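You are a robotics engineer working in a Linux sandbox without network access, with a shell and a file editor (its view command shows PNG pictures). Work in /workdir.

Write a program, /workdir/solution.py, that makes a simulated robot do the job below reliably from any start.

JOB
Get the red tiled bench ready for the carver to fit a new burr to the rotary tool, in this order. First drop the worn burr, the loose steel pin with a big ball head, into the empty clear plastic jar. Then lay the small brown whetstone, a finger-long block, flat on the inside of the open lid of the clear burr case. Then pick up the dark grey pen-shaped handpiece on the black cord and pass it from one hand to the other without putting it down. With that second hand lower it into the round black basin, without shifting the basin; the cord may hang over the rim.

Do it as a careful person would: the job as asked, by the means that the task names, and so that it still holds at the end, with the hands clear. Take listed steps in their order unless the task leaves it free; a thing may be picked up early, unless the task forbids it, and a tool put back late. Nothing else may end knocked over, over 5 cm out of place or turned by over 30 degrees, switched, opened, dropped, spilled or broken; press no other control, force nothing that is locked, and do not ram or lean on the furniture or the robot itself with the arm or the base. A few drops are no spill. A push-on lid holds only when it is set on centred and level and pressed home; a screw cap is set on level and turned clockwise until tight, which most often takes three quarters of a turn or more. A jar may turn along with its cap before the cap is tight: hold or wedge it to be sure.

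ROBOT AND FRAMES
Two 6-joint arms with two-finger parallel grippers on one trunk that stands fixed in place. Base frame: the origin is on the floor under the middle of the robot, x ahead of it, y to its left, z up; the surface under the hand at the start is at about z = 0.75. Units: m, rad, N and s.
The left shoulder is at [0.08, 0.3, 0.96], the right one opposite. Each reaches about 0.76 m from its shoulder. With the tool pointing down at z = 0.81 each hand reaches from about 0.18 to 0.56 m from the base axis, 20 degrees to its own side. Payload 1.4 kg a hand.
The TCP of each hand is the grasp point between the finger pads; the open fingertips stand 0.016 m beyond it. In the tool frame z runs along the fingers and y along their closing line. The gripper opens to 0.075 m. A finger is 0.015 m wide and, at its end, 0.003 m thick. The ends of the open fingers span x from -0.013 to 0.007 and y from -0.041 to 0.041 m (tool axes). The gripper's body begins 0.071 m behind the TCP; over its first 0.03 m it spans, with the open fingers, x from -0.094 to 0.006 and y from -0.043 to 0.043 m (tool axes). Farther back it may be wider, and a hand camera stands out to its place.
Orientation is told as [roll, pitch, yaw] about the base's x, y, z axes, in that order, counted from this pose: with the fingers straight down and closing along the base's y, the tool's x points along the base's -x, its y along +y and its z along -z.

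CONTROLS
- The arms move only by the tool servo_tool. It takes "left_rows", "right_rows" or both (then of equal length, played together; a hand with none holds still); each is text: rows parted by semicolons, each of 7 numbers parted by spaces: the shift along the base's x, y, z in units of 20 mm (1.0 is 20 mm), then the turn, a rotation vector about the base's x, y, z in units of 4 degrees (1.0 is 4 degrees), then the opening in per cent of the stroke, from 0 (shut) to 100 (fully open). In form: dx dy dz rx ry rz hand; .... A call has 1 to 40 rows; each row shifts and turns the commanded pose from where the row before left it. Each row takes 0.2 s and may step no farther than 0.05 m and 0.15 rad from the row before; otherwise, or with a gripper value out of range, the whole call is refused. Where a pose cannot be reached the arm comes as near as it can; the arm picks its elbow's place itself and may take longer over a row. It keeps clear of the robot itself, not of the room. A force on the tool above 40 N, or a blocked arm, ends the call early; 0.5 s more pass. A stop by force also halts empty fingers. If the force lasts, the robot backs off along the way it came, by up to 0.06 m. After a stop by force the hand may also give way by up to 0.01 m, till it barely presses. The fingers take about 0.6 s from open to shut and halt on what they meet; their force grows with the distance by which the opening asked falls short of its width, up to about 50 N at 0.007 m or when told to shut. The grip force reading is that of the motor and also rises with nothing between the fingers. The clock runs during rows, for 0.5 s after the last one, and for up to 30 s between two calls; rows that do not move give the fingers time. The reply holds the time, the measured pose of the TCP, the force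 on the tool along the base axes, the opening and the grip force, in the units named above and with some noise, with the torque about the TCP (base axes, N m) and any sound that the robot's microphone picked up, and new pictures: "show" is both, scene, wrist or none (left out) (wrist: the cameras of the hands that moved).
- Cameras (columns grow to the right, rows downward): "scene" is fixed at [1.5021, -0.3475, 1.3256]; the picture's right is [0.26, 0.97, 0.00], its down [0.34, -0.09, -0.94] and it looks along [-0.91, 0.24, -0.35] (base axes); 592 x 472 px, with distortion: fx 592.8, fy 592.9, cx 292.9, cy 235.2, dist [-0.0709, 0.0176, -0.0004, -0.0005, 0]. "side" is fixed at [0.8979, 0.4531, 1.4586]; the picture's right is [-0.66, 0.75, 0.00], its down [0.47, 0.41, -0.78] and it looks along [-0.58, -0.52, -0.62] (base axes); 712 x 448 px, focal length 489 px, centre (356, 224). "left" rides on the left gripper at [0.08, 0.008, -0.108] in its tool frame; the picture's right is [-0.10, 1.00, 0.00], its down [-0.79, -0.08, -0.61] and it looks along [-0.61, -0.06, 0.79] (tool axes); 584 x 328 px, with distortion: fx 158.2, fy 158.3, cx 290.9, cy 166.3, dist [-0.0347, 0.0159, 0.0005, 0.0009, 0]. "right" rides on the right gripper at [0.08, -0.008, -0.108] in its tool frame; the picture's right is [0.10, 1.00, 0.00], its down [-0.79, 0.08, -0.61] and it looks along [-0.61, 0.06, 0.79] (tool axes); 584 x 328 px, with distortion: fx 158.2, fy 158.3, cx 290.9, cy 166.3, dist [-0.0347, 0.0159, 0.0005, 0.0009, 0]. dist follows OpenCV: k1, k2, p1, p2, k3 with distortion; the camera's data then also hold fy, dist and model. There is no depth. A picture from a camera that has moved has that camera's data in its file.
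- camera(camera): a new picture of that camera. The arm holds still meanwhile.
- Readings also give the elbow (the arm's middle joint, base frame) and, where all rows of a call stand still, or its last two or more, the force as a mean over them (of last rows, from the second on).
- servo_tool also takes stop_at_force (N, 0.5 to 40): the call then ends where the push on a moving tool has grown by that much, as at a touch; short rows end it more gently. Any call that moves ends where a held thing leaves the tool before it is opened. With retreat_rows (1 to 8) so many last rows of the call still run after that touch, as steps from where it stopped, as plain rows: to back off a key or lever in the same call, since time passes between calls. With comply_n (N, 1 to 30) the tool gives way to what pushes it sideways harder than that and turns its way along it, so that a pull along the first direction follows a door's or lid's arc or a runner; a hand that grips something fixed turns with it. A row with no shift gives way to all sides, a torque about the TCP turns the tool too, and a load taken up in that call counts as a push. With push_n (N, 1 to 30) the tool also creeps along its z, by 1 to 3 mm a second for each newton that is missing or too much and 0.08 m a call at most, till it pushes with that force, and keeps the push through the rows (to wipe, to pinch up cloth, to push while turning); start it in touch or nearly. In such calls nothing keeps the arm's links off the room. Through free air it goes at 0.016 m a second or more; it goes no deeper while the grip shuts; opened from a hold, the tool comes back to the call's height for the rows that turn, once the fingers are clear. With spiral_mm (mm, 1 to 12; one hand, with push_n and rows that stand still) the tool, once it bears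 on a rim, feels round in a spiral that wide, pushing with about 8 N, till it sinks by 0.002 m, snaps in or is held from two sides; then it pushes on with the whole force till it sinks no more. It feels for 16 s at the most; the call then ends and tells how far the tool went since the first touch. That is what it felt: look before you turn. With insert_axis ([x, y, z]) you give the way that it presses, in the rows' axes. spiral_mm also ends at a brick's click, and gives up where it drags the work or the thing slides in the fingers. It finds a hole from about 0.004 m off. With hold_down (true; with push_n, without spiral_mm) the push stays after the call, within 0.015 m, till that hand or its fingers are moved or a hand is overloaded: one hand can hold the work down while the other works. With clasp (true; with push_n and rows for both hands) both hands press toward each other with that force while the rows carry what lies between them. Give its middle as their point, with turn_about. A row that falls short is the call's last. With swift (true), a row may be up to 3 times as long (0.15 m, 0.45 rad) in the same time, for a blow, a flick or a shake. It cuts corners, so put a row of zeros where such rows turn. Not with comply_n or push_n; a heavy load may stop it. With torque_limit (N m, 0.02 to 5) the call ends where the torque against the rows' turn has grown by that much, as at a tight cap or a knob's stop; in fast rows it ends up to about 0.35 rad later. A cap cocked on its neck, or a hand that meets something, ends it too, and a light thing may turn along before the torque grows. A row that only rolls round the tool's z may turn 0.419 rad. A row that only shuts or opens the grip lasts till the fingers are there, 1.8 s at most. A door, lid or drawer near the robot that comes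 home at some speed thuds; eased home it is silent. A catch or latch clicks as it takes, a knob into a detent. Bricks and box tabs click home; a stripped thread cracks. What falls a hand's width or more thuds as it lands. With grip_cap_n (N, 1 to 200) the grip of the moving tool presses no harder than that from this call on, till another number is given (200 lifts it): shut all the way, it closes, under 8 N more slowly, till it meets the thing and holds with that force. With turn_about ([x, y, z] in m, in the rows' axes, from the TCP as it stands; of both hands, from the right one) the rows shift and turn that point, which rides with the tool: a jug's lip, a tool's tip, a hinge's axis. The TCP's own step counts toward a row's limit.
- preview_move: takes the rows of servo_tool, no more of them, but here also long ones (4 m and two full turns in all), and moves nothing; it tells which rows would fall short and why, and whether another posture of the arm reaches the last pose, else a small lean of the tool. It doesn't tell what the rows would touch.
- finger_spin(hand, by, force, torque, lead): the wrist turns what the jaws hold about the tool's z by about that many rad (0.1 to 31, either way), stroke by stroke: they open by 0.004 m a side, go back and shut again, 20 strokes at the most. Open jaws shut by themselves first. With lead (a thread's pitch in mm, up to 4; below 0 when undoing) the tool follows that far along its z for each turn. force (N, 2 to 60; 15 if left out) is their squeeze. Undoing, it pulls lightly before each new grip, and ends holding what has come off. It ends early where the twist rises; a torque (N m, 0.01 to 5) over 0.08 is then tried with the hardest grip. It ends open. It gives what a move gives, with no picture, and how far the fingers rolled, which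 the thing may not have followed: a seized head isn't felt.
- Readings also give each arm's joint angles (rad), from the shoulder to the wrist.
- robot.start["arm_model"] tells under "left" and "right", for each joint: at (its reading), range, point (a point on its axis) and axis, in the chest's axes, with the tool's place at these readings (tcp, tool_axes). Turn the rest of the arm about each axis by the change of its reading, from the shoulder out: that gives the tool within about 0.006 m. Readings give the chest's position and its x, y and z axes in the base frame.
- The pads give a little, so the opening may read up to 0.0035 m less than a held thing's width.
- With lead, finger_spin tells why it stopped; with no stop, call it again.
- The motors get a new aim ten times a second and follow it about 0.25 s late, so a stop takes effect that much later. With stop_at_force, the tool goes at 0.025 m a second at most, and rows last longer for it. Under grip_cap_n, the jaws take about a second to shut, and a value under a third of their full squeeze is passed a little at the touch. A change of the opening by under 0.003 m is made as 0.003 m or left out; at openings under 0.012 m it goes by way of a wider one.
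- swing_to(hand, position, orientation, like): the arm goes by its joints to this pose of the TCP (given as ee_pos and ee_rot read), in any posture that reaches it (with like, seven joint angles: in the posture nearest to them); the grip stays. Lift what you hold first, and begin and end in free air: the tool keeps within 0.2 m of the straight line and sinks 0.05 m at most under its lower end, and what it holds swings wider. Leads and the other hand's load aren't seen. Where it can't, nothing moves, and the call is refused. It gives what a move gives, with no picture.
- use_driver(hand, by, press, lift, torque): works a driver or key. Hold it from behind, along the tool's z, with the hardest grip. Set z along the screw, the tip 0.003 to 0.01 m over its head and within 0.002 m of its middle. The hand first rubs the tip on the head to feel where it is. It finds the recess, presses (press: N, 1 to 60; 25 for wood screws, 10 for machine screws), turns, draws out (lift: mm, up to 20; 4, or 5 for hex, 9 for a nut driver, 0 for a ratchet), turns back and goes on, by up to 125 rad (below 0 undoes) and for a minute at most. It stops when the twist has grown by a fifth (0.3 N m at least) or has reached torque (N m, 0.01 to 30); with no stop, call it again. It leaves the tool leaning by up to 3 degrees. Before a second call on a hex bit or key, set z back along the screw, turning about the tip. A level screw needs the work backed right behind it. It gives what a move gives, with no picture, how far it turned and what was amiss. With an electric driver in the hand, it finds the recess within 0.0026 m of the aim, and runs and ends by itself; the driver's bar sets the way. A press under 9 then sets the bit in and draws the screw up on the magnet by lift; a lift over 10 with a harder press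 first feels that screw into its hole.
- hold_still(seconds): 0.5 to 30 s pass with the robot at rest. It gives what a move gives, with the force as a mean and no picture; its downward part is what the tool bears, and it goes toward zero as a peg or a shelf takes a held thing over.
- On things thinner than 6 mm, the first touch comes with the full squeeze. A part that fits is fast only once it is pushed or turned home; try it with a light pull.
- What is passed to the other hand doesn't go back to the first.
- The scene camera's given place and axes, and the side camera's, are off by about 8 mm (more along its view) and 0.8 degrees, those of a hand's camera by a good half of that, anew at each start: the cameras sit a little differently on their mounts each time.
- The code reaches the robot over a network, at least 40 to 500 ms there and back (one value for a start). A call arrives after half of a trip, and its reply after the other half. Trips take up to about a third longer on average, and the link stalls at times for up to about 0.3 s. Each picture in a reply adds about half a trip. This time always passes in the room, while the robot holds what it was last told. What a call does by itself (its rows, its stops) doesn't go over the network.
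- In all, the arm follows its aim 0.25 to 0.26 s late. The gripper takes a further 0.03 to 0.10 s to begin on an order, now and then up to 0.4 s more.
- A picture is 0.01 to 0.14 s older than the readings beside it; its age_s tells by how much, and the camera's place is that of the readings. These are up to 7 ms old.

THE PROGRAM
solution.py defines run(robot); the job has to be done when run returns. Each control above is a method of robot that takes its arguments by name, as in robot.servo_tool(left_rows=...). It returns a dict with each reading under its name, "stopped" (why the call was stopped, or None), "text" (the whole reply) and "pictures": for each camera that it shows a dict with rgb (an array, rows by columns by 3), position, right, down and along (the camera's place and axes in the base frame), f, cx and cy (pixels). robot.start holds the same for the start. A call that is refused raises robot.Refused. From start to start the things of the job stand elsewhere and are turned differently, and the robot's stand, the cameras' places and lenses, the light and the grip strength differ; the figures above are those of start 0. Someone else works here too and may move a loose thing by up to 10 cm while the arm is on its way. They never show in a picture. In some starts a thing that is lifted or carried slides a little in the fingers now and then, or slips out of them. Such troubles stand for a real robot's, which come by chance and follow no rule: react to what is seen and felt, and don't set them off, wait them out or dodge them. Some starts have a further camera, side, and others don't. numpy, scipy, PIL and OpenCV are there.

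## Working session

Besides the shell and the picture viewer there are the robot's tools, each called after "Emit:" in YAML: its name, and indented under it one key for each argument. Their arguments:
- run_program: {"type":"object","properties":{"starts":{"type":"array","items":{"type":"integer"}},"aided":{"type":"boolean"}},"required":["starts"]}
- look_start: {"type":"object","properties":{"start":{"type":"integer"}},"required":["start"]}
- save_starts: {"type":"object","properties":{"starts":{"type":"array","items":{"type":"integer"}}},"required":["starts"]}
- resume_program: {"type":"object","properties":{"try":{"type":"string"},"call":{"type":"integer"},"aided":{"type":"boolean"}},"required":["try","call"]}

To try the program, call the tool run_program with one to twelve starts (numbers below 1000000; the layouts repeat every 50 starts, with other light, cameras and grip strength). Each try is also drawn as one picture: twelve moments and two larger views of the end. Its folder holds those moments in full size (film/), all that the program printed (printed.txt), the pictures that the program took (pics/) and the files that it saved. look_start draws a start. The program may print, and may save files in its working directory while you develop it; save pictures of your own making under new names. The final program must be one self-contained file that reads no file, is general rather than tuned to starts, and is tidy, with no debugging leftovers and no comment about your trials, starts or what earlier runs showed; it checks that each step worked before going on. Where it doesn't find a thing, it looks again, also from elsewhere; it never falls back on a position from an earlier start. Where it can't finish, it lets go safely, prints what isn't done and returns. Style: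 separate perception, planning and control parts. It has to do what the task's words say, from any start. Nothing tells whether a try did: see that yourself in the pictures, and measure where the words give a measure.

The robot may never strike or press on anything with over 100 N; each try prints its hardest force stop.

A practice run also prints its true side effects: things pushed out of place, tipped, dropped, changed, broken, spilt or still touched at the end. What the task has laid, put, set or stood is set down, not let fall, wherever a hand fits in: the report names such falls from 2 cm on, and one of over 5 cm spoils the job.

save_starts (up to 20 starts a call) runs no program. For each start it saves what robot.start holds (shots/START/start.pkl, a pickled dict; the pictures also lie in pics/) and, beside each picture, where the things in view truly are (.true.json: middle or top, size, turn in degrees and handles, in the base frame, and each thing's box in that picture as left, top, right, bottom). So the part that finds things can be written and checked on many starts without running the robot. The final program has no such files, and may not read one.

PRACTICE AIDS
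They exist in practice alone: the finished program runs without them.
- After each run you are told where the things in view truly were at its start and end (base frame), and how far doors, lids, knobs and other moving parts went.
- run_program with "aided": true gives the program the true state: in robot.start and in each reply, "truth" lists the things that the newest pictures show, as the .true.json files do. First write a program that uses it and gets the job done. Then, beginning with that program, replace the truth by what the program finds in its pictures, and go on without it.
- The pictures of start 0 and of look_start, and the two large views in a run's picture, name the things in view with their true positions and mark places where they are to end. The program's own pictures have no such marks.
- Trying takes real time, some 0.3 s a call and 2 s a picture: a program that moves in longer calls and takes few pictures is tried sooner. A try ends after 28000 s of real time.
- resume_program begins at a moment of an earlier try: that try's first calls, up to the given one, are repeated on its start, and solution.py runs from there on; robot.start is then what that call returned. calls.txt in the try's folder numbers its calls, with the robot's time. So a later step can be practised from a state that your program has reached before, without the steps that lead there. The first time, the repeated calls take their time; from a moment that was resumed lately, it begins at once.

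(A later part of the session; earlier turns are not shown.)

```bash
cd /workdir && sed -n 520,1000p solution.py
```

```text
        wall_shows = ((view.position - guess.to_base(radius * normals)) * (normals - 0.35 * UP)).sum(axis=1) > 0
        normals = normals[~wall_shows]
    doubt = (0.02, 0.02, 0.01, 0.06, 0.06, 0)
    rim, agreeing = fit_contour(view, channel, guess, radius * normals, normals, doubt, reaches)
    offset = rim.position - view.pose.position
    if name == "basin" and np.linalg.norm(offset[:2]) < radius:
        offset = turn(np.cross(rim.axes[:, 2], UP)) @ offset
    middle = view.pose.position + offset
    return Thing(middle[:2], 0.0, (thing.score + agreeing) / 2, middle[2] - BENCH_Z - height)


def facing(view, handpiece):
    """The handpiece's frame, rolled about its axis so that its z points at the camera."""
    centre = handpiece.to_base(PEN_RADIUS * UP)
    return Pose(centre, axes_along(handpiece.axes[:, 0], view.position - centre)).moved(-PEN_RADIUS * UP)


def sight_handpiece(view, guess, span):
    """The frame of a handpiece in the air, or None. Fits are begun at several distances, and vote."""
    stations, across = np.linspace(-0.064, 0.006, 24), np.linspace(-0.004, 0.004, 8)
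    radii = np.interp(stations, *PEN_PROFILE)
    middle = np.array([stations.mean(), 0, PEN_RADIUS])
    points = [(station, side * radius, PEN_RADIUS) for side in (-1, 1) for station, radius in zip(stations, radii)]
    points += [(PEN_PROFILE[0][0], y, PEN_RADIUS) for y in across] + [(PEN_RING, y, 2 * PEN_RADIUS) for y in across]
    normals = np.repeat([-LEFT, LEFT, -AHEAD, AHEAD], [len(stations)] * 2 + [len(across)] * 2, axis=0)
    sightings = []
    for shift in np.linspace(-0.7, 0.7, 5) * span:
        plane = facing(view, guess.shifted(shift * unit(guess.to_base(middle) - view.position)))
        match = locate(view, HANDPIECE_FRONT, Thing(np.zeros(2)), span, min(10 * span, 0.3), plane)
        if match.score < HANDPIECE_FRONT.least_score:
            continue
        frame, agreeing = fit_contour(view, "grey", match.on(plane).moved(middle), points - middle, normals,
                                      (0.02, 0.01, 0.025, 0, 0.06, 0.15), (0.007, 0.005, 0.005))
        if agreeing > 0.5:
            sightings.append((match.score + agreeing, frame.moved(-middle)))
    support = [sum(merit for merit, other in sightings if np.linalg.norm(other.position - frame.position) < 0.005) + own
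               for own, frame in sightings]
    return sightings[np.argmax(support)][1] if sightings else None


def slid_in_hand(view, name, held):
    """Where a thing lies in the hand now, given where it lay; it can only have slid along the fingers' faces."""
    if name not in HELD_OUTLINES:
        return held
    match = locate(view, HELD_OUTLINES[name], Thing(np.zeros(2)), (0.02, 0.001), 0.05, view.pose @ held)
    return held.moved(match.xy[0] * AHEAD) if match.score >= HELD_OUTLINES[name].least_score else held


class Scene:
    """Where the things on the bench were last seen."""

    REACHED_X, REACHED_Y = (0.23, 0.69), (-0.53, 0.53)
    SMALL_THINGS_X = 0.57
    CORD_SWING = math.radians(80)
    YAW_DOUBTS = {"handpiece": (0.2, 0.8), "lid": (0.07, 0.8)}
    SIZE_STIFFNESS = {"stone": 100, "lid": 200, "handpiece": 100}
    LOOKALIKES = {"burr": ("jar", "handpiece", "basin", "lid", "stone", "bottle"),
                  "stone": ("jar", "handpiece", "lid", "bottle"), "lid": ("basin",)}

    def __init__(self):
        self.things = {}

    def others(self, *names):
        return {name: thing for name, thing in self.things.items() if name not in names}

    def _match(self, name, view, around, span, yaw_doubt):
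        view = view.without(*[thing.on().to_base(bulk_points(other)) for other, thing in self.things.items()
                              if other in self.LOOKALIKES.get(name, ())])
        thing = locate(view, OUTLINES[name], around, span, yaw_doubt)
        if name in ("jar", "basin"):
            return fit_rim(view, name, thing)
        if name in self.SIZE_STIFFNESS:
            return fit_size(view, OUTLINES[name], thing, self.SIZE_STIFFNESS[name])
        return thing

    def _match_widely(self, name, view, around, span, yaw_doubt):
        """A sure match in the part of a window that the hands can work in, or None."""
        low, high = np.transpose([self.REACHED_X, self.REACHED_Y])
        if name in ("burr", "stone"):
            view, high = view.without_black(), (self.SMALL_THINGS_X, high[1])
        low, high = (np.clip(around.xy + sign * span, low, high) for sign in (-1, 1))
        thing = self._match(name, view, Thing((low + high) / 2, around.yaw), (high - low) / 2 + 0.001, yaw_doubt)
        return thing if thing.score >= OUTLINES[name].sure_score else None

    def _rematch(self, name, view, span):
        """The match within span of a thing's last place, and a clearly better one around there or None."""
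        near_doubt, wide_doubt = self.YAW_DOUBTS.get(name, (math.pi, math.pi))
        near = self._match(name, view, self.things[name], span, near_doubt)
        other = self._match_widely(name, view, self.things[name], 0.13, wide_doubt)
        return near, other if other and other.score >= near.score + 0.08 else None

    def search(self, name, views):
        """Looks for a thing on all of the bench that the views show well; nearer sightings count more."""
        sightings = []
        for view in views:
            around = Thing(np.array([np.mean(self.REACHED_X), view.position[1]]))
            thing = self._match_widely(name, view, around, 0.28, self.CORD_SWING if name == "handpiece" else math.pi)
            if thing:
                sightings.append((thing.score - 0.4 * np.linalg.norm(thing.xy - view.position[:2]), thing))
        if sightings:
            self.things[name] = max(sightings, key=lambda sighting: sighting[0])[1]
        return bool(sightings)

    def track(self, name, view):
        """Looks for a thing where it was and around there. Returns it, or None."""
        near, other = self._rematch(name, view, 0.024)
        if other is None and near.score < OUTLINES[name].least_score:
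            return None
        self.things[name] = other or near
        return self.things[name]

    def has_left(self, name, view, leeway):
        """Whether a thing, much of which the hand may hide, clearly shows farther off than leeway."""
        near, other = self._rematch(name, view, leeway)
        if other is None or near.score >= OUTLINES[name].least_score or other.apart(self.things[name]) <= leeway:
            return False
        self.things[name] = other
        return True

    def lid_end_offset(self, view):
        """How far along the lid its left end shows from where it is expected; zero where that end is hidden."""
        frame = self.things["lid"].on()
        end = locate(view, LID_END, Thing(np.zeros(2)), (0.001, 0.016), 0.05, frame)
        return frame.axes[:, 1] * end.xy[1] * (end.score >= LID_END.least_score)

    def burr_in_jar(self, view):
        return shows(view, BURR_IN_JAR, self.things["jar"].on(), 0.018, math.pi)

    def stone_on_lid(self, view):
        """Whether the whetstone shows within the lid's walls, give or take its shadow."""
        floor = self.things["lid"].on() @ Pose(LID_FLOOR * UP, slant(math.pi / 2))
        stone = locate(view, STONE_ON_LID, Thing(np.zeros(2)), 0.022, 0.8, floor)
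        extent = np.abs(floor.to_local(stone.on(floor).to_base(bulk_points("stone")))).max(axis=0) - 0.004
        return stone.score >= STONE_ON_LID.least_score and (extent[:2] < (LID_LENGTH / 2, LID_WIDTH / 2)).all()

    def handpiece_in_basin(self, view):
        slope = self.things["basin"].on() @ Pose(0.02 * UP, slant(pitch=math.radians(20)))
        return shows(view, HANDPIECE_IN_BASIN, slope, (0.015, 0.04), 0.8)

# ----------------------------------------------------------------------------------------------
# Planning
# ----------------------------------------------------------------------------------------------

class Reach:
    """Tells from the arm's model how far a pose lies inside the arm's limits."""

    def __init__(self, model, chest):
        point, axis = np.array(model["point"]), np.array(model["axis"])
        self.base = np.array(chest) + [point[0, 0], point[0, 1], point[1, 2]]
        self.offset = np.linalg.norm((point[1] - point[0])[:2])
        upper, fore = point[3] - point[1], point[4] - point[3]
        self.upper, self.fore = np.linalg.norm(upper), np.linalg.norm(fore)
        self.elbow_zero = model["at"][3] - math.acos(upper @ fore / self.upper / self.fore)
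        wrist = point[6] + axis[6] * ((point[5] - point[6]) @ axis[6])
        self.link = np.linalg.norm(np.cross(wrist - point[4], axis[4]))
        self.wrist = (wrist - model["tcp"]) @ np.array(model["tool_axes"]).T
        self.limits = np.array(model["range"])

    def _in_arm_plane(self, pose):
        """The level way out to the wrist, the fingers' pitch, and the forearm's end from the shoulder."""
        offset = pose.to_base(self.wrist) - self.base
        out = heading(math.atan2(offset[1], offset[0]))
        pitch = math.atan2(pose.axes[:, 2] @ out, pose.axes[2, 2]) % (2 * math.pi)
        radial = offset @ out - self.offset - self.link * math.sin(pitch)
        return out, pitch, radial, offset[2] - self.link * math.cos(pitch)

    def spare_length(self, pose):
        """How far the arm is from being stretched (m)."""
        return self.upper + self.fore - math.hypot(*self._in_arm_plane(pose)[2:])

    def slack(self, pose):
        """Positive where the pose is reached with some room to spare, in about radians."""
        stretch = 5 * (self.spare_length(pose) - 0.012)
        if stretch < 0:
            return stretch
        out, pitch, radial, rise = self._in_arm_plane(pose)
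        span, fingers = math.hypot(radial, rise), pose.axes[:, 2]
        cosine = (self.upper ** 2 + span ** 2 - self.fore ** 2) / (2 * self.upper * span)
        shoulder = math.atan2(radial, rise) - math.acos(np.clip(cosine, -1, 1))
        forearm = math.atan2(radial - self.upper * math.sin(shoulder), rise - self.upper * math.cos(shoulder))
        ahead = math.sin(pitch) * UP - math.cos(pitch) * out
        angles = [shoulder, forearm - shoulder + self.elbow_zero, pitch - forearm - self.elbow_zero,
                  math.acos(np.clip(fingers[1] * out[0] - fingers[0] * out[1], -1, 1)),
                  math.acos(np.clip(-pose.axes[:, 0] @ ahead, -1, 1))]
        low, high = self.limits[[1, 3, 4, 5, 6]].T
        return min(stretch, np.min(angles - low) - 0.08, np.min(high - angles) - 0.08)

    def eased(self, pose, measure=None):
        """The pose, with the fingers leant outward as little as is needed for the measure, slack by default."""
        measure = measure or self.slack
        offset = pose.position - self.base
        sideways = heading(math.atan2(offset[1], offset[0]) - math.pi / 2)
        leant = [Pose(pose.position, turn(lean * sideways) @ pose.axes) for lean in np.radians(range(61))]
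        return next((each for each in leant if measure(each) >= 0), None) or max(leant, key=measure)

    def short_of_stretch(self, pose):
        """Eases a pose that would stretch the arm, whose elbow could then flip over."""
        return self.eased(pose, lambda each: self.spare_length(each) - 0.007)


def hand_points(opening):
    """Points on the hull of the fingers, the gripper's body and the camera, in the tool frame."""
    body = box_corners(np.linspace(-0.094, 0.006, 7), np.linspace(-0.046, 0.046, 7), (-0.071, -0.1))
    bracket = box_corners(np.linspace(0, 0.07, 5), (-0.012, 0.012), (-0.112,))
    camera = [(x, y, z) for x, z in ((0.07, -0.12), (0.087, -0.103), (0.104, -0.12)) for y in (-0.022, 0, 0.022)]
    return np.vstack([body, bracket, camera, *finger_points(opening)])


def beyond_box(*excess):
    """Signed distance from a solid, given how far points lie beyond each of its perpendicular bounds."""
    excess = np.stack(excess)
    return np.linalg.norm(np.maximum(excess, 0), axis=0) + np.minimum(excess.max(axis=0), 0)


def distance_to(name, thing, points):
    """Signed distances of points from a thing on the bench."""
    x, y, z = thing.on().to_local(points).T
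    if name in OBLONG_BULK:
        back, front, half_width, height = OBLONG_BULK[name]
        return beyond_box(np.maximum(back - x, x - front), np.abs(y) - half_width, z - height)
    radius, height = ROUND_BULK[name]
    if name == "basin":
        inside = np.interp(z, [0, height], [BASIN_FLOOR_RADIUS, BASIN_MOUTH_RADIUS])
        half_wall = (radius - BASIN_MOUTH_RADIUS) / 2
        return beyond_box(np.abs(np.hypot(x, y) - inside - half_wall) - half_wall, z - height)
    return beyond_box(np.hypot(x, y) - radius, z - height)


def clearance(pose, points, obstacles):
    """How near the points come to the obstacles, or to the beam that the arms stand on."""
    placed, obstacles = pose.to_base(points), {**obstacles, "shoulder beam": Thing(np.zeros(2))}
    return min(distance_to(name, thing, placed).min() for name, thing in obstacles.items())


def pose_cost(pose, reach, points, obstacles):
    """What speaks against working at a pose: it grows as the arm stretches and as the hand nears things."""
    hover = pose.shifted(0.04 * UP)
    if min(reach.slack(pose), reach.slack(hover) + 0.03) < 0:
        return math.inf
    room = clearance(pose, points, obstacles)
    if room < -0.01:
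        return math.inf
    return 15 * max(0.0, 0.03 - reach.spare_length(hover)) + 40 * max(0.0, 0.03 - room) + 400 * max(0.0, 0.008 - room)


def choose(options, reach, opening, obstacles, what):
    """The best of some (pose, cost) options."""
    points = hand_points(opening)
    best, least = None, math.inf
    for pose, cost in sorted(options, key=lambda option: option[1]):
        if cost >= least:
            break
        cost += pose_cost(pose, reach, points, obstacles)
        if cost < least:
            best, least = pose, cost
    if best is None:
        raise Setback(f"there is no clear pose within reach to {what}")
    return best


@dataclass
class Grip:
    """How a thing is taken from the bench."""
    name: str
    opening: float
    release: float
    widths: tuple
    station: float = 0.0
    pitches: tuple = tuple(range(0, 41, 4))
    preferred_pitch: float = 0.0
    preferred_yaw: float = 0.0
    look_from: tuple = (0.0, 0.0, 0.03)
    look_lean: float = 1.0
    yaws: tuple = (0.0, math.pi)


BURR_GRIP = Grip("burr", 0.028, 0.018, (0.0005, 0.008), station=-0.002)
STONE_GRIP = Grip("stone", 0.058, 0.04, (0.022, 0.033), pitches=tuple(range(0, 33, 4)), preferred_pitch=12,
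                  preferred_yaw=-0.4, look_from=(0.0, 0.0, 0.04))
REAR_GRIP = Grip("handpiece", 0.062, STROKE, (0.02, 0.034), station=0.057, look_from=(-0.069, 0.0, 0.05), look_lean=0.4,
                 yaws=(0.0,))
MIDDLE_GRIP = Grip("handpiece", 0.062, 0.048, (0.02, 0.034), station=-0.01, look_from=(-0.008, 0.0, 0.05), yaws=(0.0,))


def plan_grasp(grip, thing, reach, obstacles):
    """The tool's pose with its fingertips on the bench on either side of the thing."""
    spot = thing.on().to_base(grip.station * AHEAD)
    options = []
    for yaw in (wrapped(thing.yaw + flip) for flip in grip.yaws):
        for pitch in grip.pitches:
            for roll in range(-24, 25, 4):
                axes = attitude(yaw, *np.radians([pitch, roll]))
                lean = math.radians(abs(pitch - grip.preferred_pitch) + 4 * abs(roll))
                options.append((Pose(spot, axes).backed_off(TIP), lean + 0.15 * abs(yaw - grip.preferred_yaw)))
    return choose(options, reach, grip.opening, obstacles, f"take the {grip.name}")


def plan_close_look(grip, grasp, thing):
    """A pose near the grasp, with a share of its lean, from which the camera sees all of the thing."""
    upright = Pose(grasp.position, attitude(lean_and_yaw(grasp.axes)[1]))
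    return upright.towards(grasp, grip.look_lean).shifted(slant(thing.yaw) @ grip.look_from)


def carried_along(pose, before, after):
    """A pose that keeps its place by a thing which is now seen a little elsewhere, perhaps end for end."""
    after = Thing(after.xy, before.yaw + wrapped(after.yaw - before.yaw, math.pi), rise=after.rise)
    return after.on() @ before.on().inverse @ pose


def in_hand(grasp, thing):
    """A thing's frame in the tool's after a grasp; one with like ends counts as pointing away from the camera."""
    frame = thing.on()
    if frame.axes[:, 0] @ grasp.axes[:, 0] > 0:
        frame = Pose(frame.position, frame.axes @ slant(math.pi))
    return grasp.inverse @ frame


def squared_up(handpiece, tool):
    """The handpiece's frame once the fingers have shut on it: midway between them, with its z up them."""
    spot = tool.to_local(handpiece.to_base((MIDDLE_GRIP.station, 0, PEN_RADIUS))) * (1, 0, 1)
    axis = handpiece.axes[:, 0] @ tool.axes
    axes = DOWN @ slant(pitch=math.atan2(-axis[2], -axis[0]))
    return tool @ Pose(spot, axes).moved((-MIDDLE_GRIP.station, 0, -PEN_RADIUS))


def plan_low_carry(start, goal, points, obstacles):
    """Poses on the lowest way over the bench that is clear; the hand turns on the way, at its start or at its end."""
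    least_room = min(0.025, *[clearance(pose, points, obstacles) - 0.004 for pose in (start, goal)])
    for height in np.arange(BENCH_Z + 0.035, SAFE_Z, 0.015):
        first, last = (pose.raised_to(height) for pose in (start, goal))
        for middle in (first.towards(last, 0.5), Pose(first.position, last.axes), Pose(last.position, first.axes)):
            way = [a.towards(b, share) for a, b in ((first, middle), (middle, last)) for share in np.linspace(0, 1, 9)]
            if all(clearance(pose, points, obstacles) > least_room for pose in way):
                return [first, middle, last, goal]
    return [start.raised_to(SAFE_Z), goal.raised_to(SAFE_Z), goal]


def plan_burr_drop(held, jar, reach, obstacles):
    """The burr slants into the middle of the jar's mouth, its shank first."""
    middle = jar.on().to_base((JAR_HEIGHT - 0.01) * UP)
    options = [(Pose(middle, attitude(yaw, math.radians(pitch))).moved(-held.position), abs(pitch - 28) / 57 + abs(yaw))
               for pitch in range(16, 45, 4) for yaw in np.radians(range(-60, 61, 15))]
    return choose(options, reach, BURR_GRIP.release, obstacles, "drop the burr")


def plan_stone_laying(held, lid, reach, obstacles):
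    """The whetstone lies along the lid, as level as the arm can hold it, and best with the camera to the left."""
    middle = lid.on().to_base(LID_FLOOR * UP)
    options = [(Pose(middle, slant(lid.yaw + way * math.pi / 2, *np.radians([pitch, roll]))) @ held.inverse,
                way + (abs(roll) + 3 * pitch) / 10)
               for way in (-1, 1) for roll in range(-24, 25, 2) for pitch in (0, 4, 8)]
    return choose(options, reach, STONE_GRIP.release, obstacles, "lay the whetstone down")


def beside_lid(lay, lid):
    """Where the whetstone waits over bare bench, while the camera sees the lid past it."""
    return lay.shifted(slant(lid.yaw) @ (-0.08, 0.0, 0.02))


HANDOVER_Z = BENCH_Z + 0.13
HANDOVER_ROLL = math.radians(62)


def plan_take(handpiece, side):
    """The second hand's grasp on a handpiece in the air, at its balance; that hand comes from its own side."""
    axes = axes_along(handpiece.axes[:, 0], slant(roll=-side * HANDOVER_ROLL)[:, 2]) @ attitude(pitch=math.radians(10))
    return Pose(handpiece.to_base((MIDDLE_GRIP.station, 0, PEN_RADIUS)), axes).moved((0.003, 0, 0.002))


TAKE_STANDOFFS = (0.075, 0.035, 0.0)


def plan_offer(held, handpiece, side, giver, taker, obstacles, earlier):
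    """The first hand's pose for the handover: in easy reach of both arms, over bare bench, and away from
    the earlier offers that came to nothing."""
    axes = slant(roll=side * HANDOVER_ROLL)
    hand, shaft = hand_points(STROKE), bulk_points("handpiece")
    best, most = None, -math.inf
    for x in np.arange(0.38, 0.54, 0.02):
        for y in np.arange(-0.25, 0.251, 0.02):
            frame = Pose(np.array([x, y, HANDOVER_Z]), axes).moved(-PEN_RADIUS * UP)
            offer, take = frame @ held.inverse, plan_take(frame, side)
            slack = min(giver.slack(offer.shifted(0.02 * UP)),
                        *[taker.slack(take.backed_off(way)) for way in TAKE_STANDOFFS])
            room = min(clearance(offer, hand, obstacles), clearance(take, hand, obstacles), 0.035)
            bare = min(clearance(Thing(np.array([x, y])).on().shifted(0.05 * UP), shaft, obstacles), 0.05)
            fresh = min([np.linalg.norm(offer.position - other.position) for other in earlier] + [0.05])
            merit = min(slack, 0.25) + 10 * room + 4 * bare + 5 * fresh - np.linalg.norm([x, y] - handpiece.xy)
            if slack > 0 and room > 0.01 and merit > most:
                best, most = offer, merit
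    if best is None:
        raise Setback("there is no room to pass the handpiece")
    return best


def beside_basin(basin, side, reach):
    """From here the handpiece goes over the rim sideways, and its cord isn't dragged along the basin's wall."""
    return reach.eased(Pose(at_height(basin.xy - (0.02, side * 0.2), BENCH_Z + 0.15), attitude(pitch=math.radians(10))))


def plan_lowering(held, basin, reach, obstacles):
    """The handpiece stands nose down on the basin's floor, so that its stiff cord leads over the rim."""
    nose = basin.on().to_base((0.012 - BASIN_FLOOR_RADIUS, 0, BASIN_FLOOR + 0.004))
    options = [(Pose(nose, slant(0.0, math.radians(23), math.radians(roll))).moved((PEN_LENGTH / 2, 0, -PEN_RADIUS))
                @ held.inverse, abs(roll) / 20) for roll in range(-30, 31, 3)]
    return choose(options, reach, MIDDLE_GRIP.release, obstacles, "lower the handpiece")


def above_basin(lowered):
    """Where the handpiece waits, while the camera sees the rim past it."""
    return Pose(lowered.position + (0.02, 0.0, 0.125), attitude(pitch=math.radians(33)))


def plan_set_down(grip, held, thing, reach, obstacles):
    """A held thing lies on bare bench, as near as can be to where it was taken from."""
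    options = []
    for xy in box_corners(np.linspace(thing.xy[0], 0.4, 4), thing.xy[1] + np.linspace(-0.12, 0.12, 7), [0])[:, :2]:
        for frame in (Thing(xy, thing.yaw + flip).on() for flip in grip.yaws):
            crowding = max(0.0, 0.04 - clearance(frame, bulk_points(grip.name), obstacles))
            options.append((frame @ held.inverse, 20 * np.linalg.norm(xy - thing.xy) + 100 * crowding))
    return choose(options, reach, grip.opening, obstacles, f"set the {grip.name} down")


def plan_vantage(name, thing, reach, shift=(0.0, 0.0, 0.0)):
    """A pose above everything on the bench, from which the camera sees a thing and the bench around it."""
    offset = {"jar": (0, 0, 0.175), "basin": (-0.03, 0, 0.19), "handpiece": (-0.045, 0, 0.15)}.get(name, (0, 0, 0.15))
    return reach.eased(Pose(at_height(thing.xy, BENCH_Z) + offset + shift, attitude()))


def plan_survey(side, reach, count):
    """Poses from which a hand's camera sees its half of the bench; they differ with the count of surveys so far."""
    shift = [(0, 0, 0), (-0.03, 0.05, 0.02), (-0.015, -0.04, -0.02), (0, 0.08, -0.01)][count % 4]
    spots = [(0.34, 0.28, -8), (0.42, 0.14, 0), (0.5 if side > 0 else 0.55, 0.22, 10), (0.47, 0.35, 6)]
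    return [reach.eased(Pose((at_height(xy, BENCH_Z + 0.2) + shift) * (1, side, 1), attitude(0.0, math.radians(pitch))))
            for *xy, pitch in spots]


def plan_rest(side):
    return Pose(np.array([0.28, side * 0.42, BENCH_Z + 0.2]), attitude())


# ----------------------------------------------------------------------------------------------
# Control
# ----------------------------------------------------------------------------------------------

OUT_OF_REACH = "out of reach"


class Link:
    """The robot, with its newest readings."""

    def __init__(self, robot):
        self.robot = robot
        self.reading = robot.start

    def servo(self, **arguments):
        try:
            self.reading = self.robot.servo_tool(**arguments)
        except self.robot.Refused as refusal:
            raise Setback(f"a move was refused: {refusal}")
        return self.reading


class Arm:
    """One arm. It keeps count of the commanded pose (aim), which the soft joints follow with a lag."""

    ROW_TURN = 0.11
    FULL_SQUEEZE = 200

    def __init__(self, link, side):
        self.link, self.side = link, side
        self.name = "left" if side > 0 else "right"
        start = link.robot.start
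        self.reach = Reach(start["arm_model"][self.name], start["chest position"])
        self.aim = self.pose
        self.asked_opening = self.opening
        self.squeeze = self.FULL_SQUEEZE
        self.mount = np.zeros(3)
        self.grip = None
        self.held = None
```

```bash
cd /workdir && sed -n 1000,1463p solution.py
```

```text
    @property
    def pose(self):
        reading = self.link.reading
        axes = Rotation.from_euler("xyz", reading[f"{self.name}_ee_rot"]).as_matrix() @ DOWN
        return Pose(np.array(reading[f"{self.name}_ee_pos"]), axes)

    @property
    def height(self):
        return self.pose.position[2]

    @property
    def opening(self):
        return self.link.reading[f"{self.name}_opening"]

    @property
    def holding(self):
        """Whether the fingers still stand as far apart as the thing that they took is wide."""
        return self.grip is not None and self.grip.widths[0] <= self.opening <= self.grip.widths[1]

    def view_of(self, reply):
        return View(reply["pictures"][self.name], self.pose, self.opening)

    def snapshot(self):
        return self.view_of(self.link.robot.camera(camera=self.name))

    def look(self):
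        return self.snapshot().mounted(self.mount)

    def _row(self, shift=np.zeros(3), rotation=np.zeros(3)):
        numbers = [*(shift / 0.02), *(np.degrees(rotation) / 4), np.clip(100 * self.asked_opening / STROKE, 0, 100)]
        return " ".join(f"{number:.4f}" for number in numbers)

    def _play(self, rows):
        """Plays rows; returns why they were cut short, or None."""
        reply = self.link.servo(**{f"{self.name}_rows": ";".join(rows)}, grip_cap_n=self.squeeze)
        shortfalls = (line for line in reply["text"].splitlines() if OUT_OF_REACH in line)
        trouble = reply["stopped"] or next(shortfalls, None)
        if trouble:
            self.aim = self.pose
        return trouble

    def follow(self, poses, step):
        """Leads the aim through the poses, by step (m) a row; returns why it was cut short, or None."""
        path = [self.aim]
        for goal in map(self.reach.short_of_stretch, poses):
            start = path[-1]
            (lean0, yaw0), (lean1, yaw1) = lean_and_yaw(start.axes), lean_and_yaw(goal.axes)
            angle = np.linalg.norm(lean1 - lean0) + abs(yaw1 - yaw0)
            count = math.ceil(max(np.linalg.norm(goal.position - start.position) / step, angle / self.ROW_TURN) - 1e-6)
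            path += [start.towards(goal, (k + 1) / count) for k in range(count)]
        rows = [self._row(b.position - a.position, turn_vector(b.axes @ a.axes.T)) for a, b in zip(path, path[1:])]
        for first in range(0, len(rows), 39):
            trouble = self._play(rows[first:first + 39] + [self._row()])
            if trouble:
                return trouble
        self.aim = path[-1]
        return None

    def move(self, *poses, step=0.01):
        trouble = self.follow(poses, step)
        if trouble and OUT_OF_REACH not in trouble:
            raise Setback(f"the {self.name} arm stopped: {trouble}")

    def corrected(self, goal):
        """The aim that would bring the tool to the goal if its lag stayed as it is."""
        pose = self.pose
        return Pose(self.aim.position + goal.position - pose.position, goal.axes @ pose.axes.T @ self.aim.axes)

    def settle(self, goal, within=0.002, rounds=3):
        """Goes to a goal nearby and corrects the lag until the readings show the tool there."""
        for _ in range(rounds):
            pose = self.pose
            if (np.linalg.norm(goal.position - pose.position) < within
                    and np.linalg.norm(turn_vector(goal.axes @ pose.axes.T)) < 0.025):
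                break
            self.move(self.corrected(goal))

    def pass_through(self, poses, step=0.025):
        """Goes through poses in free air, making up for how far the arm sags under a load."""
        sag = max(0.0, self.aim.position[2] - self.height) if self.holding else 0.0
        *way, goal = [pose.shifted(sag * UP) for pose in poses]
        self.move(*map(self.reach.eased, way), goal, step=step)

    def travel(self, goal, height=SAFE_Z):
        """Up, across at a height that clears what is on the bench, and down to the goal."""
        first, last = (pose.raised_to(height) for pose in (self.pose if self.holding else self.aim, goal))
        self.pass_through([first.towards(last, share) for share in np.linspace(0, 1, 5)] + [goal])

    def is_near(self, goal):
        pose = self.pose
        return (np.linalg.norm((goal.position - pose.position)[:2]) < 0.03
                and np.linalg.norm(turn_vector(goal.axes @ pose.axes.T)) < 0.5)

    def set_opening(self, opening):
        self.asked_opening = opening
        self._play([self._row()] * 5)

    def close_on(self, grip, held):
        """Shuts the fingers on a thing whose frame in the tool's is held."""
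        self.set_opening(0.0)
        self.grip, self.held = grip, held
        self.check_hold()

    def check_hold(self):
        if not self.holding:
            raise Setback(f"the {self.grip.name} isn't in the {self.name} hand")

    def release(self):
        opening = self.grip.release
        self.grip = self.held = None
        self.set_opening(opening)
        self.squeeze = self.FULL_SQUEEZE

    def feel_down(self, goal, spare=0.02, load=0.0, give=math.inf):
        """Lowers the tool through the goal, by spare at the most, till something bears it.

        load is the weight (N) of what the hand holds, give how far that may yield in the fingers once it is borne.
        """
        self.move(self.corrected(goal.raised_to(min(goal.position[2] + 0.012, self.height))), step=0.008)
        stalled, borne_from = 0, -math.inf
        while self.height > goal.position[2] - spare:
            before, aim = self.height, self.aim
            if not stalled and before > goal.position[2] + 0.002:
                aim = aim.towards(self.corrected(Pose(at_height(goal.position, before), self.pose.axes)), 0.6)
            trouble = self.follow([aim.shifted(-0.003 * UP)], 0.002)
            if trouble and OUT_OF_REACH in trouble and self.height > goal.position[2] + 0.008:
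                raise Setback(f"the {self.name} hand can't get down")
            if trouble:
                return
            stalled = stalled + 1 if before - self.height < 0.0008 else 0
            borne = self.link.reading[f"{self.name}_wrist_force"][2] > 3.0 - load
            borne_from = max(borne_from, self.height) if borne else -math.inf
            if stalled >= (2 if borne else 9) or self.height < min(borne_from - give, goal.position[2] + 0.004):
                self.move(self.aim.shifted(0.003 * UP))
                return
        raise Setback(f"the {self.name} hand felt nothing where the surface should be")


# ----------------------------------------------------------------------------------------------
# The job
# ----------------------------------------------------------------------------------------------

class Job:
    """The steps. Each may be called again after a setback, and then goes on from how things stand."""

    LOOKS = 6
    AGREEMENT = 0.008
    SEATING_SQUEEZE = 6
    OTHER_VANTAGES = [(0.0, 0.0, 0.0), (-0.08, 0.0, 0.02), (0.0, -0.1, 0.02), (0.0, 0.1, 0.02), (0.08, 0.0, 0.02)]

    def __init__(self, robot):
        link = Link(robot)
        self.arms = {side: Arm(link, side) for side in (-1, 1)}
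        self.start_views = {side: arm.view_of(robot.start) for side, arm in self.arms.items()}
        self.scene = Scene()
        self.surveys = {side: 0 for side in self.arms}
        self.second_hand = None
        self.offers = []
        self.passed = False

    def arm_near(self, name):
        return self.arms[1 if self.scene.things[name].xy[1] > 0 else -1]

    def rest(self, arm):
        arm.travel(plan_rest(arm.side), height=BENCH_Z + 0.18)

    def approach(self, arm, goal):
        """Goes to a goal; the whetstone, which is heavy and breaks, is carried no higher than it has to be."""
        if arm.is_near(goal):
            arm.move(arm.corrected(goal), step=0.015)
        elif arm.grip is STONE_GRIP:
            points = np.vstack([hand_points(arm.opening), arm.held.to_base(bulk_points("stone"))])
            arm.pass_through(plan_low_carry(arm.pose, goal, points, self.scene.others("stone")), step=0.02)
        else:
            arm.travel(goal)

    # Looking

    def survey_with(self, arm):
        views = []
        for pose in plan_survey(arm.side, arm.reach, self.surveys[arm.side]):
            arm.travel(pose)
            views.append(arm.snapshot())
        self.surveys[arm.side] += 1
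        self.rest(arm)
        return views

    def survey(self):
        """Finds how the cameras sit on the hands, and where the things are."""
        views = {}
        for side, arm in self.arms.items():
            arm.set_opening(STROKE)
            taken = self.survey_with(arm)
            arm.mount = camera_mount([self.start_views[side]] + taken)
            views[side] = [view.mounted(arm.mount) for view in taken]
        for name in OUTLINES:
            holder = {"burr": "jar", "stone": "lid"}.get(name)
            sides = [self.arm_near(holder).side] if holder in self.scene.things else views
            self.scene.search(name, [view for side in sides for view in views[side]])
        missing = [name for name in OUTLINES if name not in self.scene.things and name != "bottle"]
        if missing:
            raise Setback("not found: " + ", ".join(missing))

    def spot(self, arm, name):
        """Looks for a thing from above where it was, then from around there, then all over the bench."""
        for shift in self.OTHER_VANTAGES:
            arm.travel(plan_vantage(name, self.scene.things[name], arm.reach, shift))
            if self.scene.track(name, arm.look()):
                return True
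        return self.scene.search(name, [view.mounted(arm.mount) for view in self.survey_with(arm)])

    def find(self, arm, name):
        if not self.spot(arm, name):
            raise Setback(f"the {name} is nowhere to be seen")

    def confirm(self, arm, name, holder, in_place):
        """Looks from several sides for a thing in its holder, and failing that on the bench around it."""
        for shift in self.OTHER_VANTAGES[:4]:
            arm.travel(plan_vantage(holder, self.scene.things[holder], arm.reach, shift))
            view = arm.look()
            if self.scene.track(holder, view) and in_place(view):
                return
        if self.spot(arm, name):
            raise Setback(f"the {name} has missed the {holder}")
        print(f"The {name} can't be made out at the {holder}, but it isn't on the bench either.")

    def home_in(self, arm, name, plan, vantage, look):
        """Plans a pose for a thing and looks from close to it, until two looks in a row agree."""
        goal = plan(self.scene.things[name])
        leeway = np.array([0.014 if name in ("stone", "handpiece") else self.AGREEMENT, self.AGREEMENT])
        for _ in range(self.LOOKS):
            self.approach(arm, arm.reach.eased(vantage(goal)))
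            before, held = self.scene.things[name], arm.held
            thing = self.scene.track(name, look())
            if held is not None:
                goal = goal @ held @ arm.held.inverse
            if thing is None:
                self.find(arm, name)
                goal = plan(self.scene.things[name])
                continue
            swung = abs(wrapped(thing.yaw - before.yaw, math.pi)) > 0.2
            goal = plan(thing) if swung or thing.apart(before) > 0.02 else carried_along(goal, before, thing)
            shift = before.on().to_local(thing.on().position)[:2]
            if not swung and np.linalg.norm(shift / leeway) < 1:
                return goal
            leeway = leeway * 1.15
        raise Setback(f"the looks at the {name} don't agree")

    def check_unmoved(self, name, view, leeway):
        if self.scene.has_left(name, view, leeway):
            raise Setback(f"the {name} has moved")

    def look_past_load(self, arm):
        """A view with the held thing blanked out, after noting how far it has slid in the fingers."""
        arm.check_hold()
        view = arm.look()
        arm.held = slid_in_hand(view, arm.grip.name, arm.held)
        return view.without((view.pose @ arm.held).to_base(bulk_points(arm.grip.name)))

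    # Picking

    def pick(self, arm, grip):
        name = grip.name
        self.find(arm, name)
        grasp = self.home_in(arm, name,
                             lambda thing: plan_grasp(grip, thing, arm.reach, self.scene.others(name, "burr")),
                             lambda goal: plan_close_look(grip, goal, self.scene.things[name]), arm.look)
        thing = self.scene.things[name]
        arm.set_opening(grip.opening)
        arm.settle(grasp.shifted(grip.look_from[2] * UP))
        arm.feel_down(grasp)
        self.check_unmoved(name, arm.look(), 0.02 if name != "handpiece" else 0.05)
        arm.close_on(grip, in_hand(grasp, thing))
        arm.move(arm.aim.shifted(0.035 * UP), step=0.008)
        self.look_past_load(arm)

    def recover(self):
        """After a setback: an empty hand opens and withdraws, and what it lost is looked for below it."""
        if all(arm.holding for arm in self.arms.values()):
            self.leave_handpiece_to(self.second_hand)
        for arm in sorted(self.arms.values(), key=lambda arm: arm.holding):
            if arm.holding:
                arm.move(arm.reach.eased(arm.aim.shifted(0.035 * UP)))
                continue
            if arm.grip:
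                self.scene.things[arm.grip.name].xy = (arm.pose @ arm.held).position[:2]
                arm.release()
            arm.move(arm.reach.eased(arm.aim.backed_off(0.04)))
            arm.set_opening(STROKE)
            self.rest(arm)

    def let_go(self):
        """Sets down what is still held, and withdraws the hands."""
        for arm in self.arms.values():
            if arm.holding:
                name = arm.grip.name
                spot = plan_set_down(arm.grip, arm.held, self.scene.things[name], arm.reach, self.scene.others(name))
                arm.travel(spot.shifted(0.04 * UP))
                arm.feel_down(spot, spare=0.03)
                arm.release()
        self.recover()

    # The steps

    def burr_into_jar(self):
        arm = self.arm_near("jar")
        if not arm.holding:
            self.pick(arm, BURR_GRIP)
        self.find(arm, "jar")
        drop = self.home_in(arm, "jar", lambda jar: plan_burr_drop(arm.held, jar, arm.reach, self.scene.others("jar")),
                            lambda goal: goal.shifted((0.015, 0, 0.05)), lambda: self.look_past_load(arm))
        arm.settle(drop.shifted(0.035 * UP))
        arm.settle(drop, within=0.005, rounds=2)
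        self.check_unmoved("jar", self.look_past_load(arm), 0.015)
        arm.release()
        arm.move(arm.aim.shifted(0.04 * UP))
        seen = self.scene.burr_in_jar(arm.look())
        arm.set_opening(STROKE)
        self.scene.things["burr"].xy = self.scene.things["jar"].xy
        if not seen:
            self.confirm(arm, "burr", "jar", self.scene.burr_in_jar)
        del self.scene.things["burr"]
        self.rest(arm)

    def stone_onto_lid(self):
        things = self.scene.things
        arm = self.arm_near("lid")
        if not arm.holding:
            self.find(arm, "lid")
            if self.scene.stone_on_lid(arm.look()):
                return self.rest(arm)
            self.pick(arm, STONE_GRIP)
        arm.squeeze = arm.FULL_SQUEEZE
        lay = self.home_in(arm, "lid",
                           lambda lid: plan_stone_laying(arm.held, lid, arm.reach, self.scene.others("stone")),
                           lambda goal: beside_lid(goal, things["lid"]), lambda: self.look_past_load(arm))
        arm.settle(beside_lid(lay, things["lid"]), within=0.005, rounds=1)
        arm.move(arm.corrected(lay.shifted(0.022 * UP)), step=0.015)
        bed = lay @ arm.held
        bed = bed.shifted(0.7 * self.scene.lid_end_offset(self.look_past_load(arm)))
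        arm.squeeze = self.SEATING_SQUEEZE
        arm.feel_down(bed @ arm.held.inverse)
        self.check_unmoved("lid", self.look_past_load(arm), 0.02)
        things["stone"] = Thing(things["lid"].xy, things["lid"].yaw + math.pi / 2)
        arm.release()
        arm.move(arm.reach.eased(arm.aim.shifted(0.05 * UP)))
        arm.set_opening(STROKE)
        self.confirm(arm, "stone", "lid", self.scene.stone_on_lid)
        self.rest(arm)

    def sight_offer(self, giver, taker):
        """Finds the offered handpiece from a distance; from higher up, more of it has the bench behind it."""
        guess = giver.pose @ giver.held
        standoff = plan_take(guess, taker.side).backed_off(TAKE_STANDOFFS[0])
        taker.travel(standoff, height=BENCH_Z + 0.2)
        taker.set_opening(MIDDLE_GRIP.opening)
        for lift in (0.0, 0.025, 0.05):
            taker.settle(standoff.shifted(lift * UP), within=0.01)
            giver.check_hold()
            seen = sight_handpiece(taker.look(), guess, 0.05)
            if seen is not None:
                return seen
        raise Setback("the second hand can't make out the handpiece")

    def reach_for(self, giver, taker):
        """Brings the second hand's open fingers round the handpiece, sighting it anew at each stage."""
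        handpiece = self.sight_offer(giver, taker)
        for standoff in TAKE_STANDOFFS[1:] + (0.0,) * 3:
            taker.settle(plan_take(handpiece, taker.side).backed_off(standoff), within=0.003 + 0.1 * standoff)
            giver.check_hold()
            seen = sight_handpiece(taker.look(), handpiece, 0.018)
            if seen is None:
                continue
            handpiece = seen
            offset = taker.pose.to_local(plan_take(handpiece, taker.side).position)
            if (np.abs(offset) < (0.005, 0.004, 0.006)).all():
                return handpiece
        raise Setback("the second hand has lost sight of the handpiece")

    def pass_handpiece(self, giver, taker):
        things = self.scene.things
        offer = plan_offer(giver.held, things["handpiece"], taker.side, giver.reach, taker.reach,
                           self.scene.others("handpiece"), self.offers)
        self.offers.append(offer)
        giver.move(giver.reach.eased(giver.corrected(giver.pose.raised_to(BENCH_Z + 0.1))))
        giver.move(giver.reach.eased(giver.corrected(offer.shifted(0.02 * UP))), step=0.012)
        giver.settle(offer, within=0.004)
        giver.check_hold()
        handpiece = self.reach_for(giver, taker)
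        taker.close_on(MIDDLE_GRIP, taker.pose.inverse @ squared_up(handpiece, taker.pose))
        giver.move(giver.aim.towards(giver.pose, 0.6))
        taker.move(taker.aim.shifted(0.012 * UP))
        taker.check_hold()
        self.leave_handpiece_to(taker)
        taker.check_hold()

    def leave_handpiece_to(self, taker):
        giver = self.arms[-taker.side]
        giver.release()
        self.passed = True
        giver.move(giver.aim.backed_off(0.07))
        self.rest(giver)

    def handpiece_into_basin(self):
        things = self.scene.things
        if self.second_hand is None:
            self.second_hand = self.arms[1 if things["basin"].xy[1] > things["handpiece"].xy[1] else -1]
        taker = self.second_hand
        giver = self.arms[-taker.side]
        if not self.passed:
            if not giver.holding:
                self.pick(giver, REAR_GRIP)
            self.pass_handpiece(giver, taker)
        elif not taker.holding:
            self.find(taker, "basin")
            if self.scene.handpiece_in_basin(taker.look()):
                print("The handpiece has slipped into the basin.")
                return self.rest(taker)
            self.pick(taker, MIDDLE_GRIP)
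            taker.travel(beside_basin(things["basin"], taker.side, taker.reach))
        lowered = self.home_in(taker, "basin",
                               lambda basin: plan_lowering(taker.held, basin, taker.reach, {"basin": basin}),
                               above_basin, lambda: self.look_past_load(taker))
        taker.settle(lowered.shifted(0.1 * UP), within=0.004, rounds=2)
        taker.move(taker.corrected(lowered.shifted(0.055 * UP)), step=0.008)
        taker.settle(lowered.shifted(0.045 * UP), within=0.003, rounds=2)
        taker.move(taker.corrected(lowered.shifted(0.025 * UP)), step=0.008)
        taker.feel_down(lowered, load=1.7, give=0.003)
        taker.check_hold()
        taker.release()
        taker.move(taker.reach.eased(taker.aim.shifted(0.08 * axes_along(taker.pose.axes[:, 1], UP)[:, 2])))
        taker.set_opening(STROKE)
        things["handpiece"] = Thing(things["basin"].xy)
        self.confirm(taker, "handpiece", "basin", self.scene.handpiece_in_basin)
        self.rest(taker)


def attempt(what, action):
    """Whether an action went through without a setback."""
    try:
        action()
    except Setback as setback:
        print(f"Setback in {what}: {setback}.")
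        return False
    return True


def run(robot):
    job = Job(robot)
    steps = [("finding the things", job.survey),
             ("dropping the burr into the jar", job.burr_into_jar),
             ("laying the whetstone on the lid", job.stone_onto_lid),
             ("passing the handpiece and lowering it into the basin", job.handpiece_into_basin)]
    for index, (what, step) in enumerate(steps):
        for _ in range(6):
            if attempt(what, step):
                break
            attempt("withdrawing", job.recover)
        else:
            attempt("letting go", job.let_go)
            print("Not done: " + "; ".join(what for what, _ in steps[index:]) + ".")
            return
    print("Done.")
```

```bash
cd /workdir && cat build.sh && tail -c 200 src/b_perc.py | cat -A | tail -4 && tail -c 100 src/a_head.py | cat -A | tail -4; tail -c 100 src/c_plan.py | cat -A | tail -4; head -3 src/c_plan.py | cat -A; head -3 src/d_ctrl.py | cat -A
```

```text
#!/bin/bash
cd /workdir; cat src/a_head.py src/b_perc.py src/c_plan.py src/d_ctrl.py src/e_job.py > solution.py
[ "$1" = dev ] && cat dev/tail.py >> solution.py
python -c "import ast;ast.parse(open('/workdir/solution.py').read())" && wc -l solution.py
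ef handpiece_in_basin(self, view):$
        slope = self.things["basin"].on() @ Pose(0.02 * UP, slant(pitch=math.radians(20)))$
        return shows(view, HANDPIECE_IN_BASIN, slope, (0.015, 0.04), 0.8)$
K[name]$
    return box_corners(np.linspace(back, front, 5), (-half_width, half_width), (0, height))$
$
$
def plan_rest(side):$
    return Pose(np.array([0.28, side * 0.42, BENCH_Z + 0.2]), attitude())$
$
# ----------------------------------------------------------------------------------------------$
# Planning$
$
$
# ----------------------------------------------------------------------------------------------$
```

```bash
cd /workdir && echo "" >> src/b_perc.py && ./build.sh && grep -n -B3 -A1 "^# -----" solution.py | head -70; cp solution.py dev/final_v1.py
```

```text
1464 solution.py
50-    """An attempt at a step has failed; the step may be tried again."""
51-
52-
53:# ----------------------------------------------------------------------------------------------
54-# Geometry
55:# ----------------------------------------------------------------------------------------------
56-
--
188-    return box_corners(np.linspace(back, front, 5), (-half_width, half_width), (0, height))
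189-
190-
191:# ----------------------------------------------------------------------------------------------
192-# Perception
193:# ----------------------------------------------------------------------------------------------
194-
--
657-        return shows(view, HANDPIECE_IN_BASIN, slope, (0.015, 0.04), 0.8)
658-
659-
660:# ----------------------------------------------------------------------------------------------
661-# Planning
662:# ----------------------------------------------------------------------------------------------
663-
--
959-    return Pose(np.array([0.28, side * 0.42, BENCH_Z + 0.2]), attitude())
960-
961-
962:# ----------------------------------------------------------------------------------------------
963-# Control
964:# ----------------------------------------------------------------------------------------------
965-
--
1137-        raise Setback(f"the {self.name} hand felt nothing where the surface should be")
1138-
1139-
1140:# ----------------------------------------------------------------------------------------------
1141-# The job
1142:# ----------------------------------------------------------------------------------------------
1143-
```

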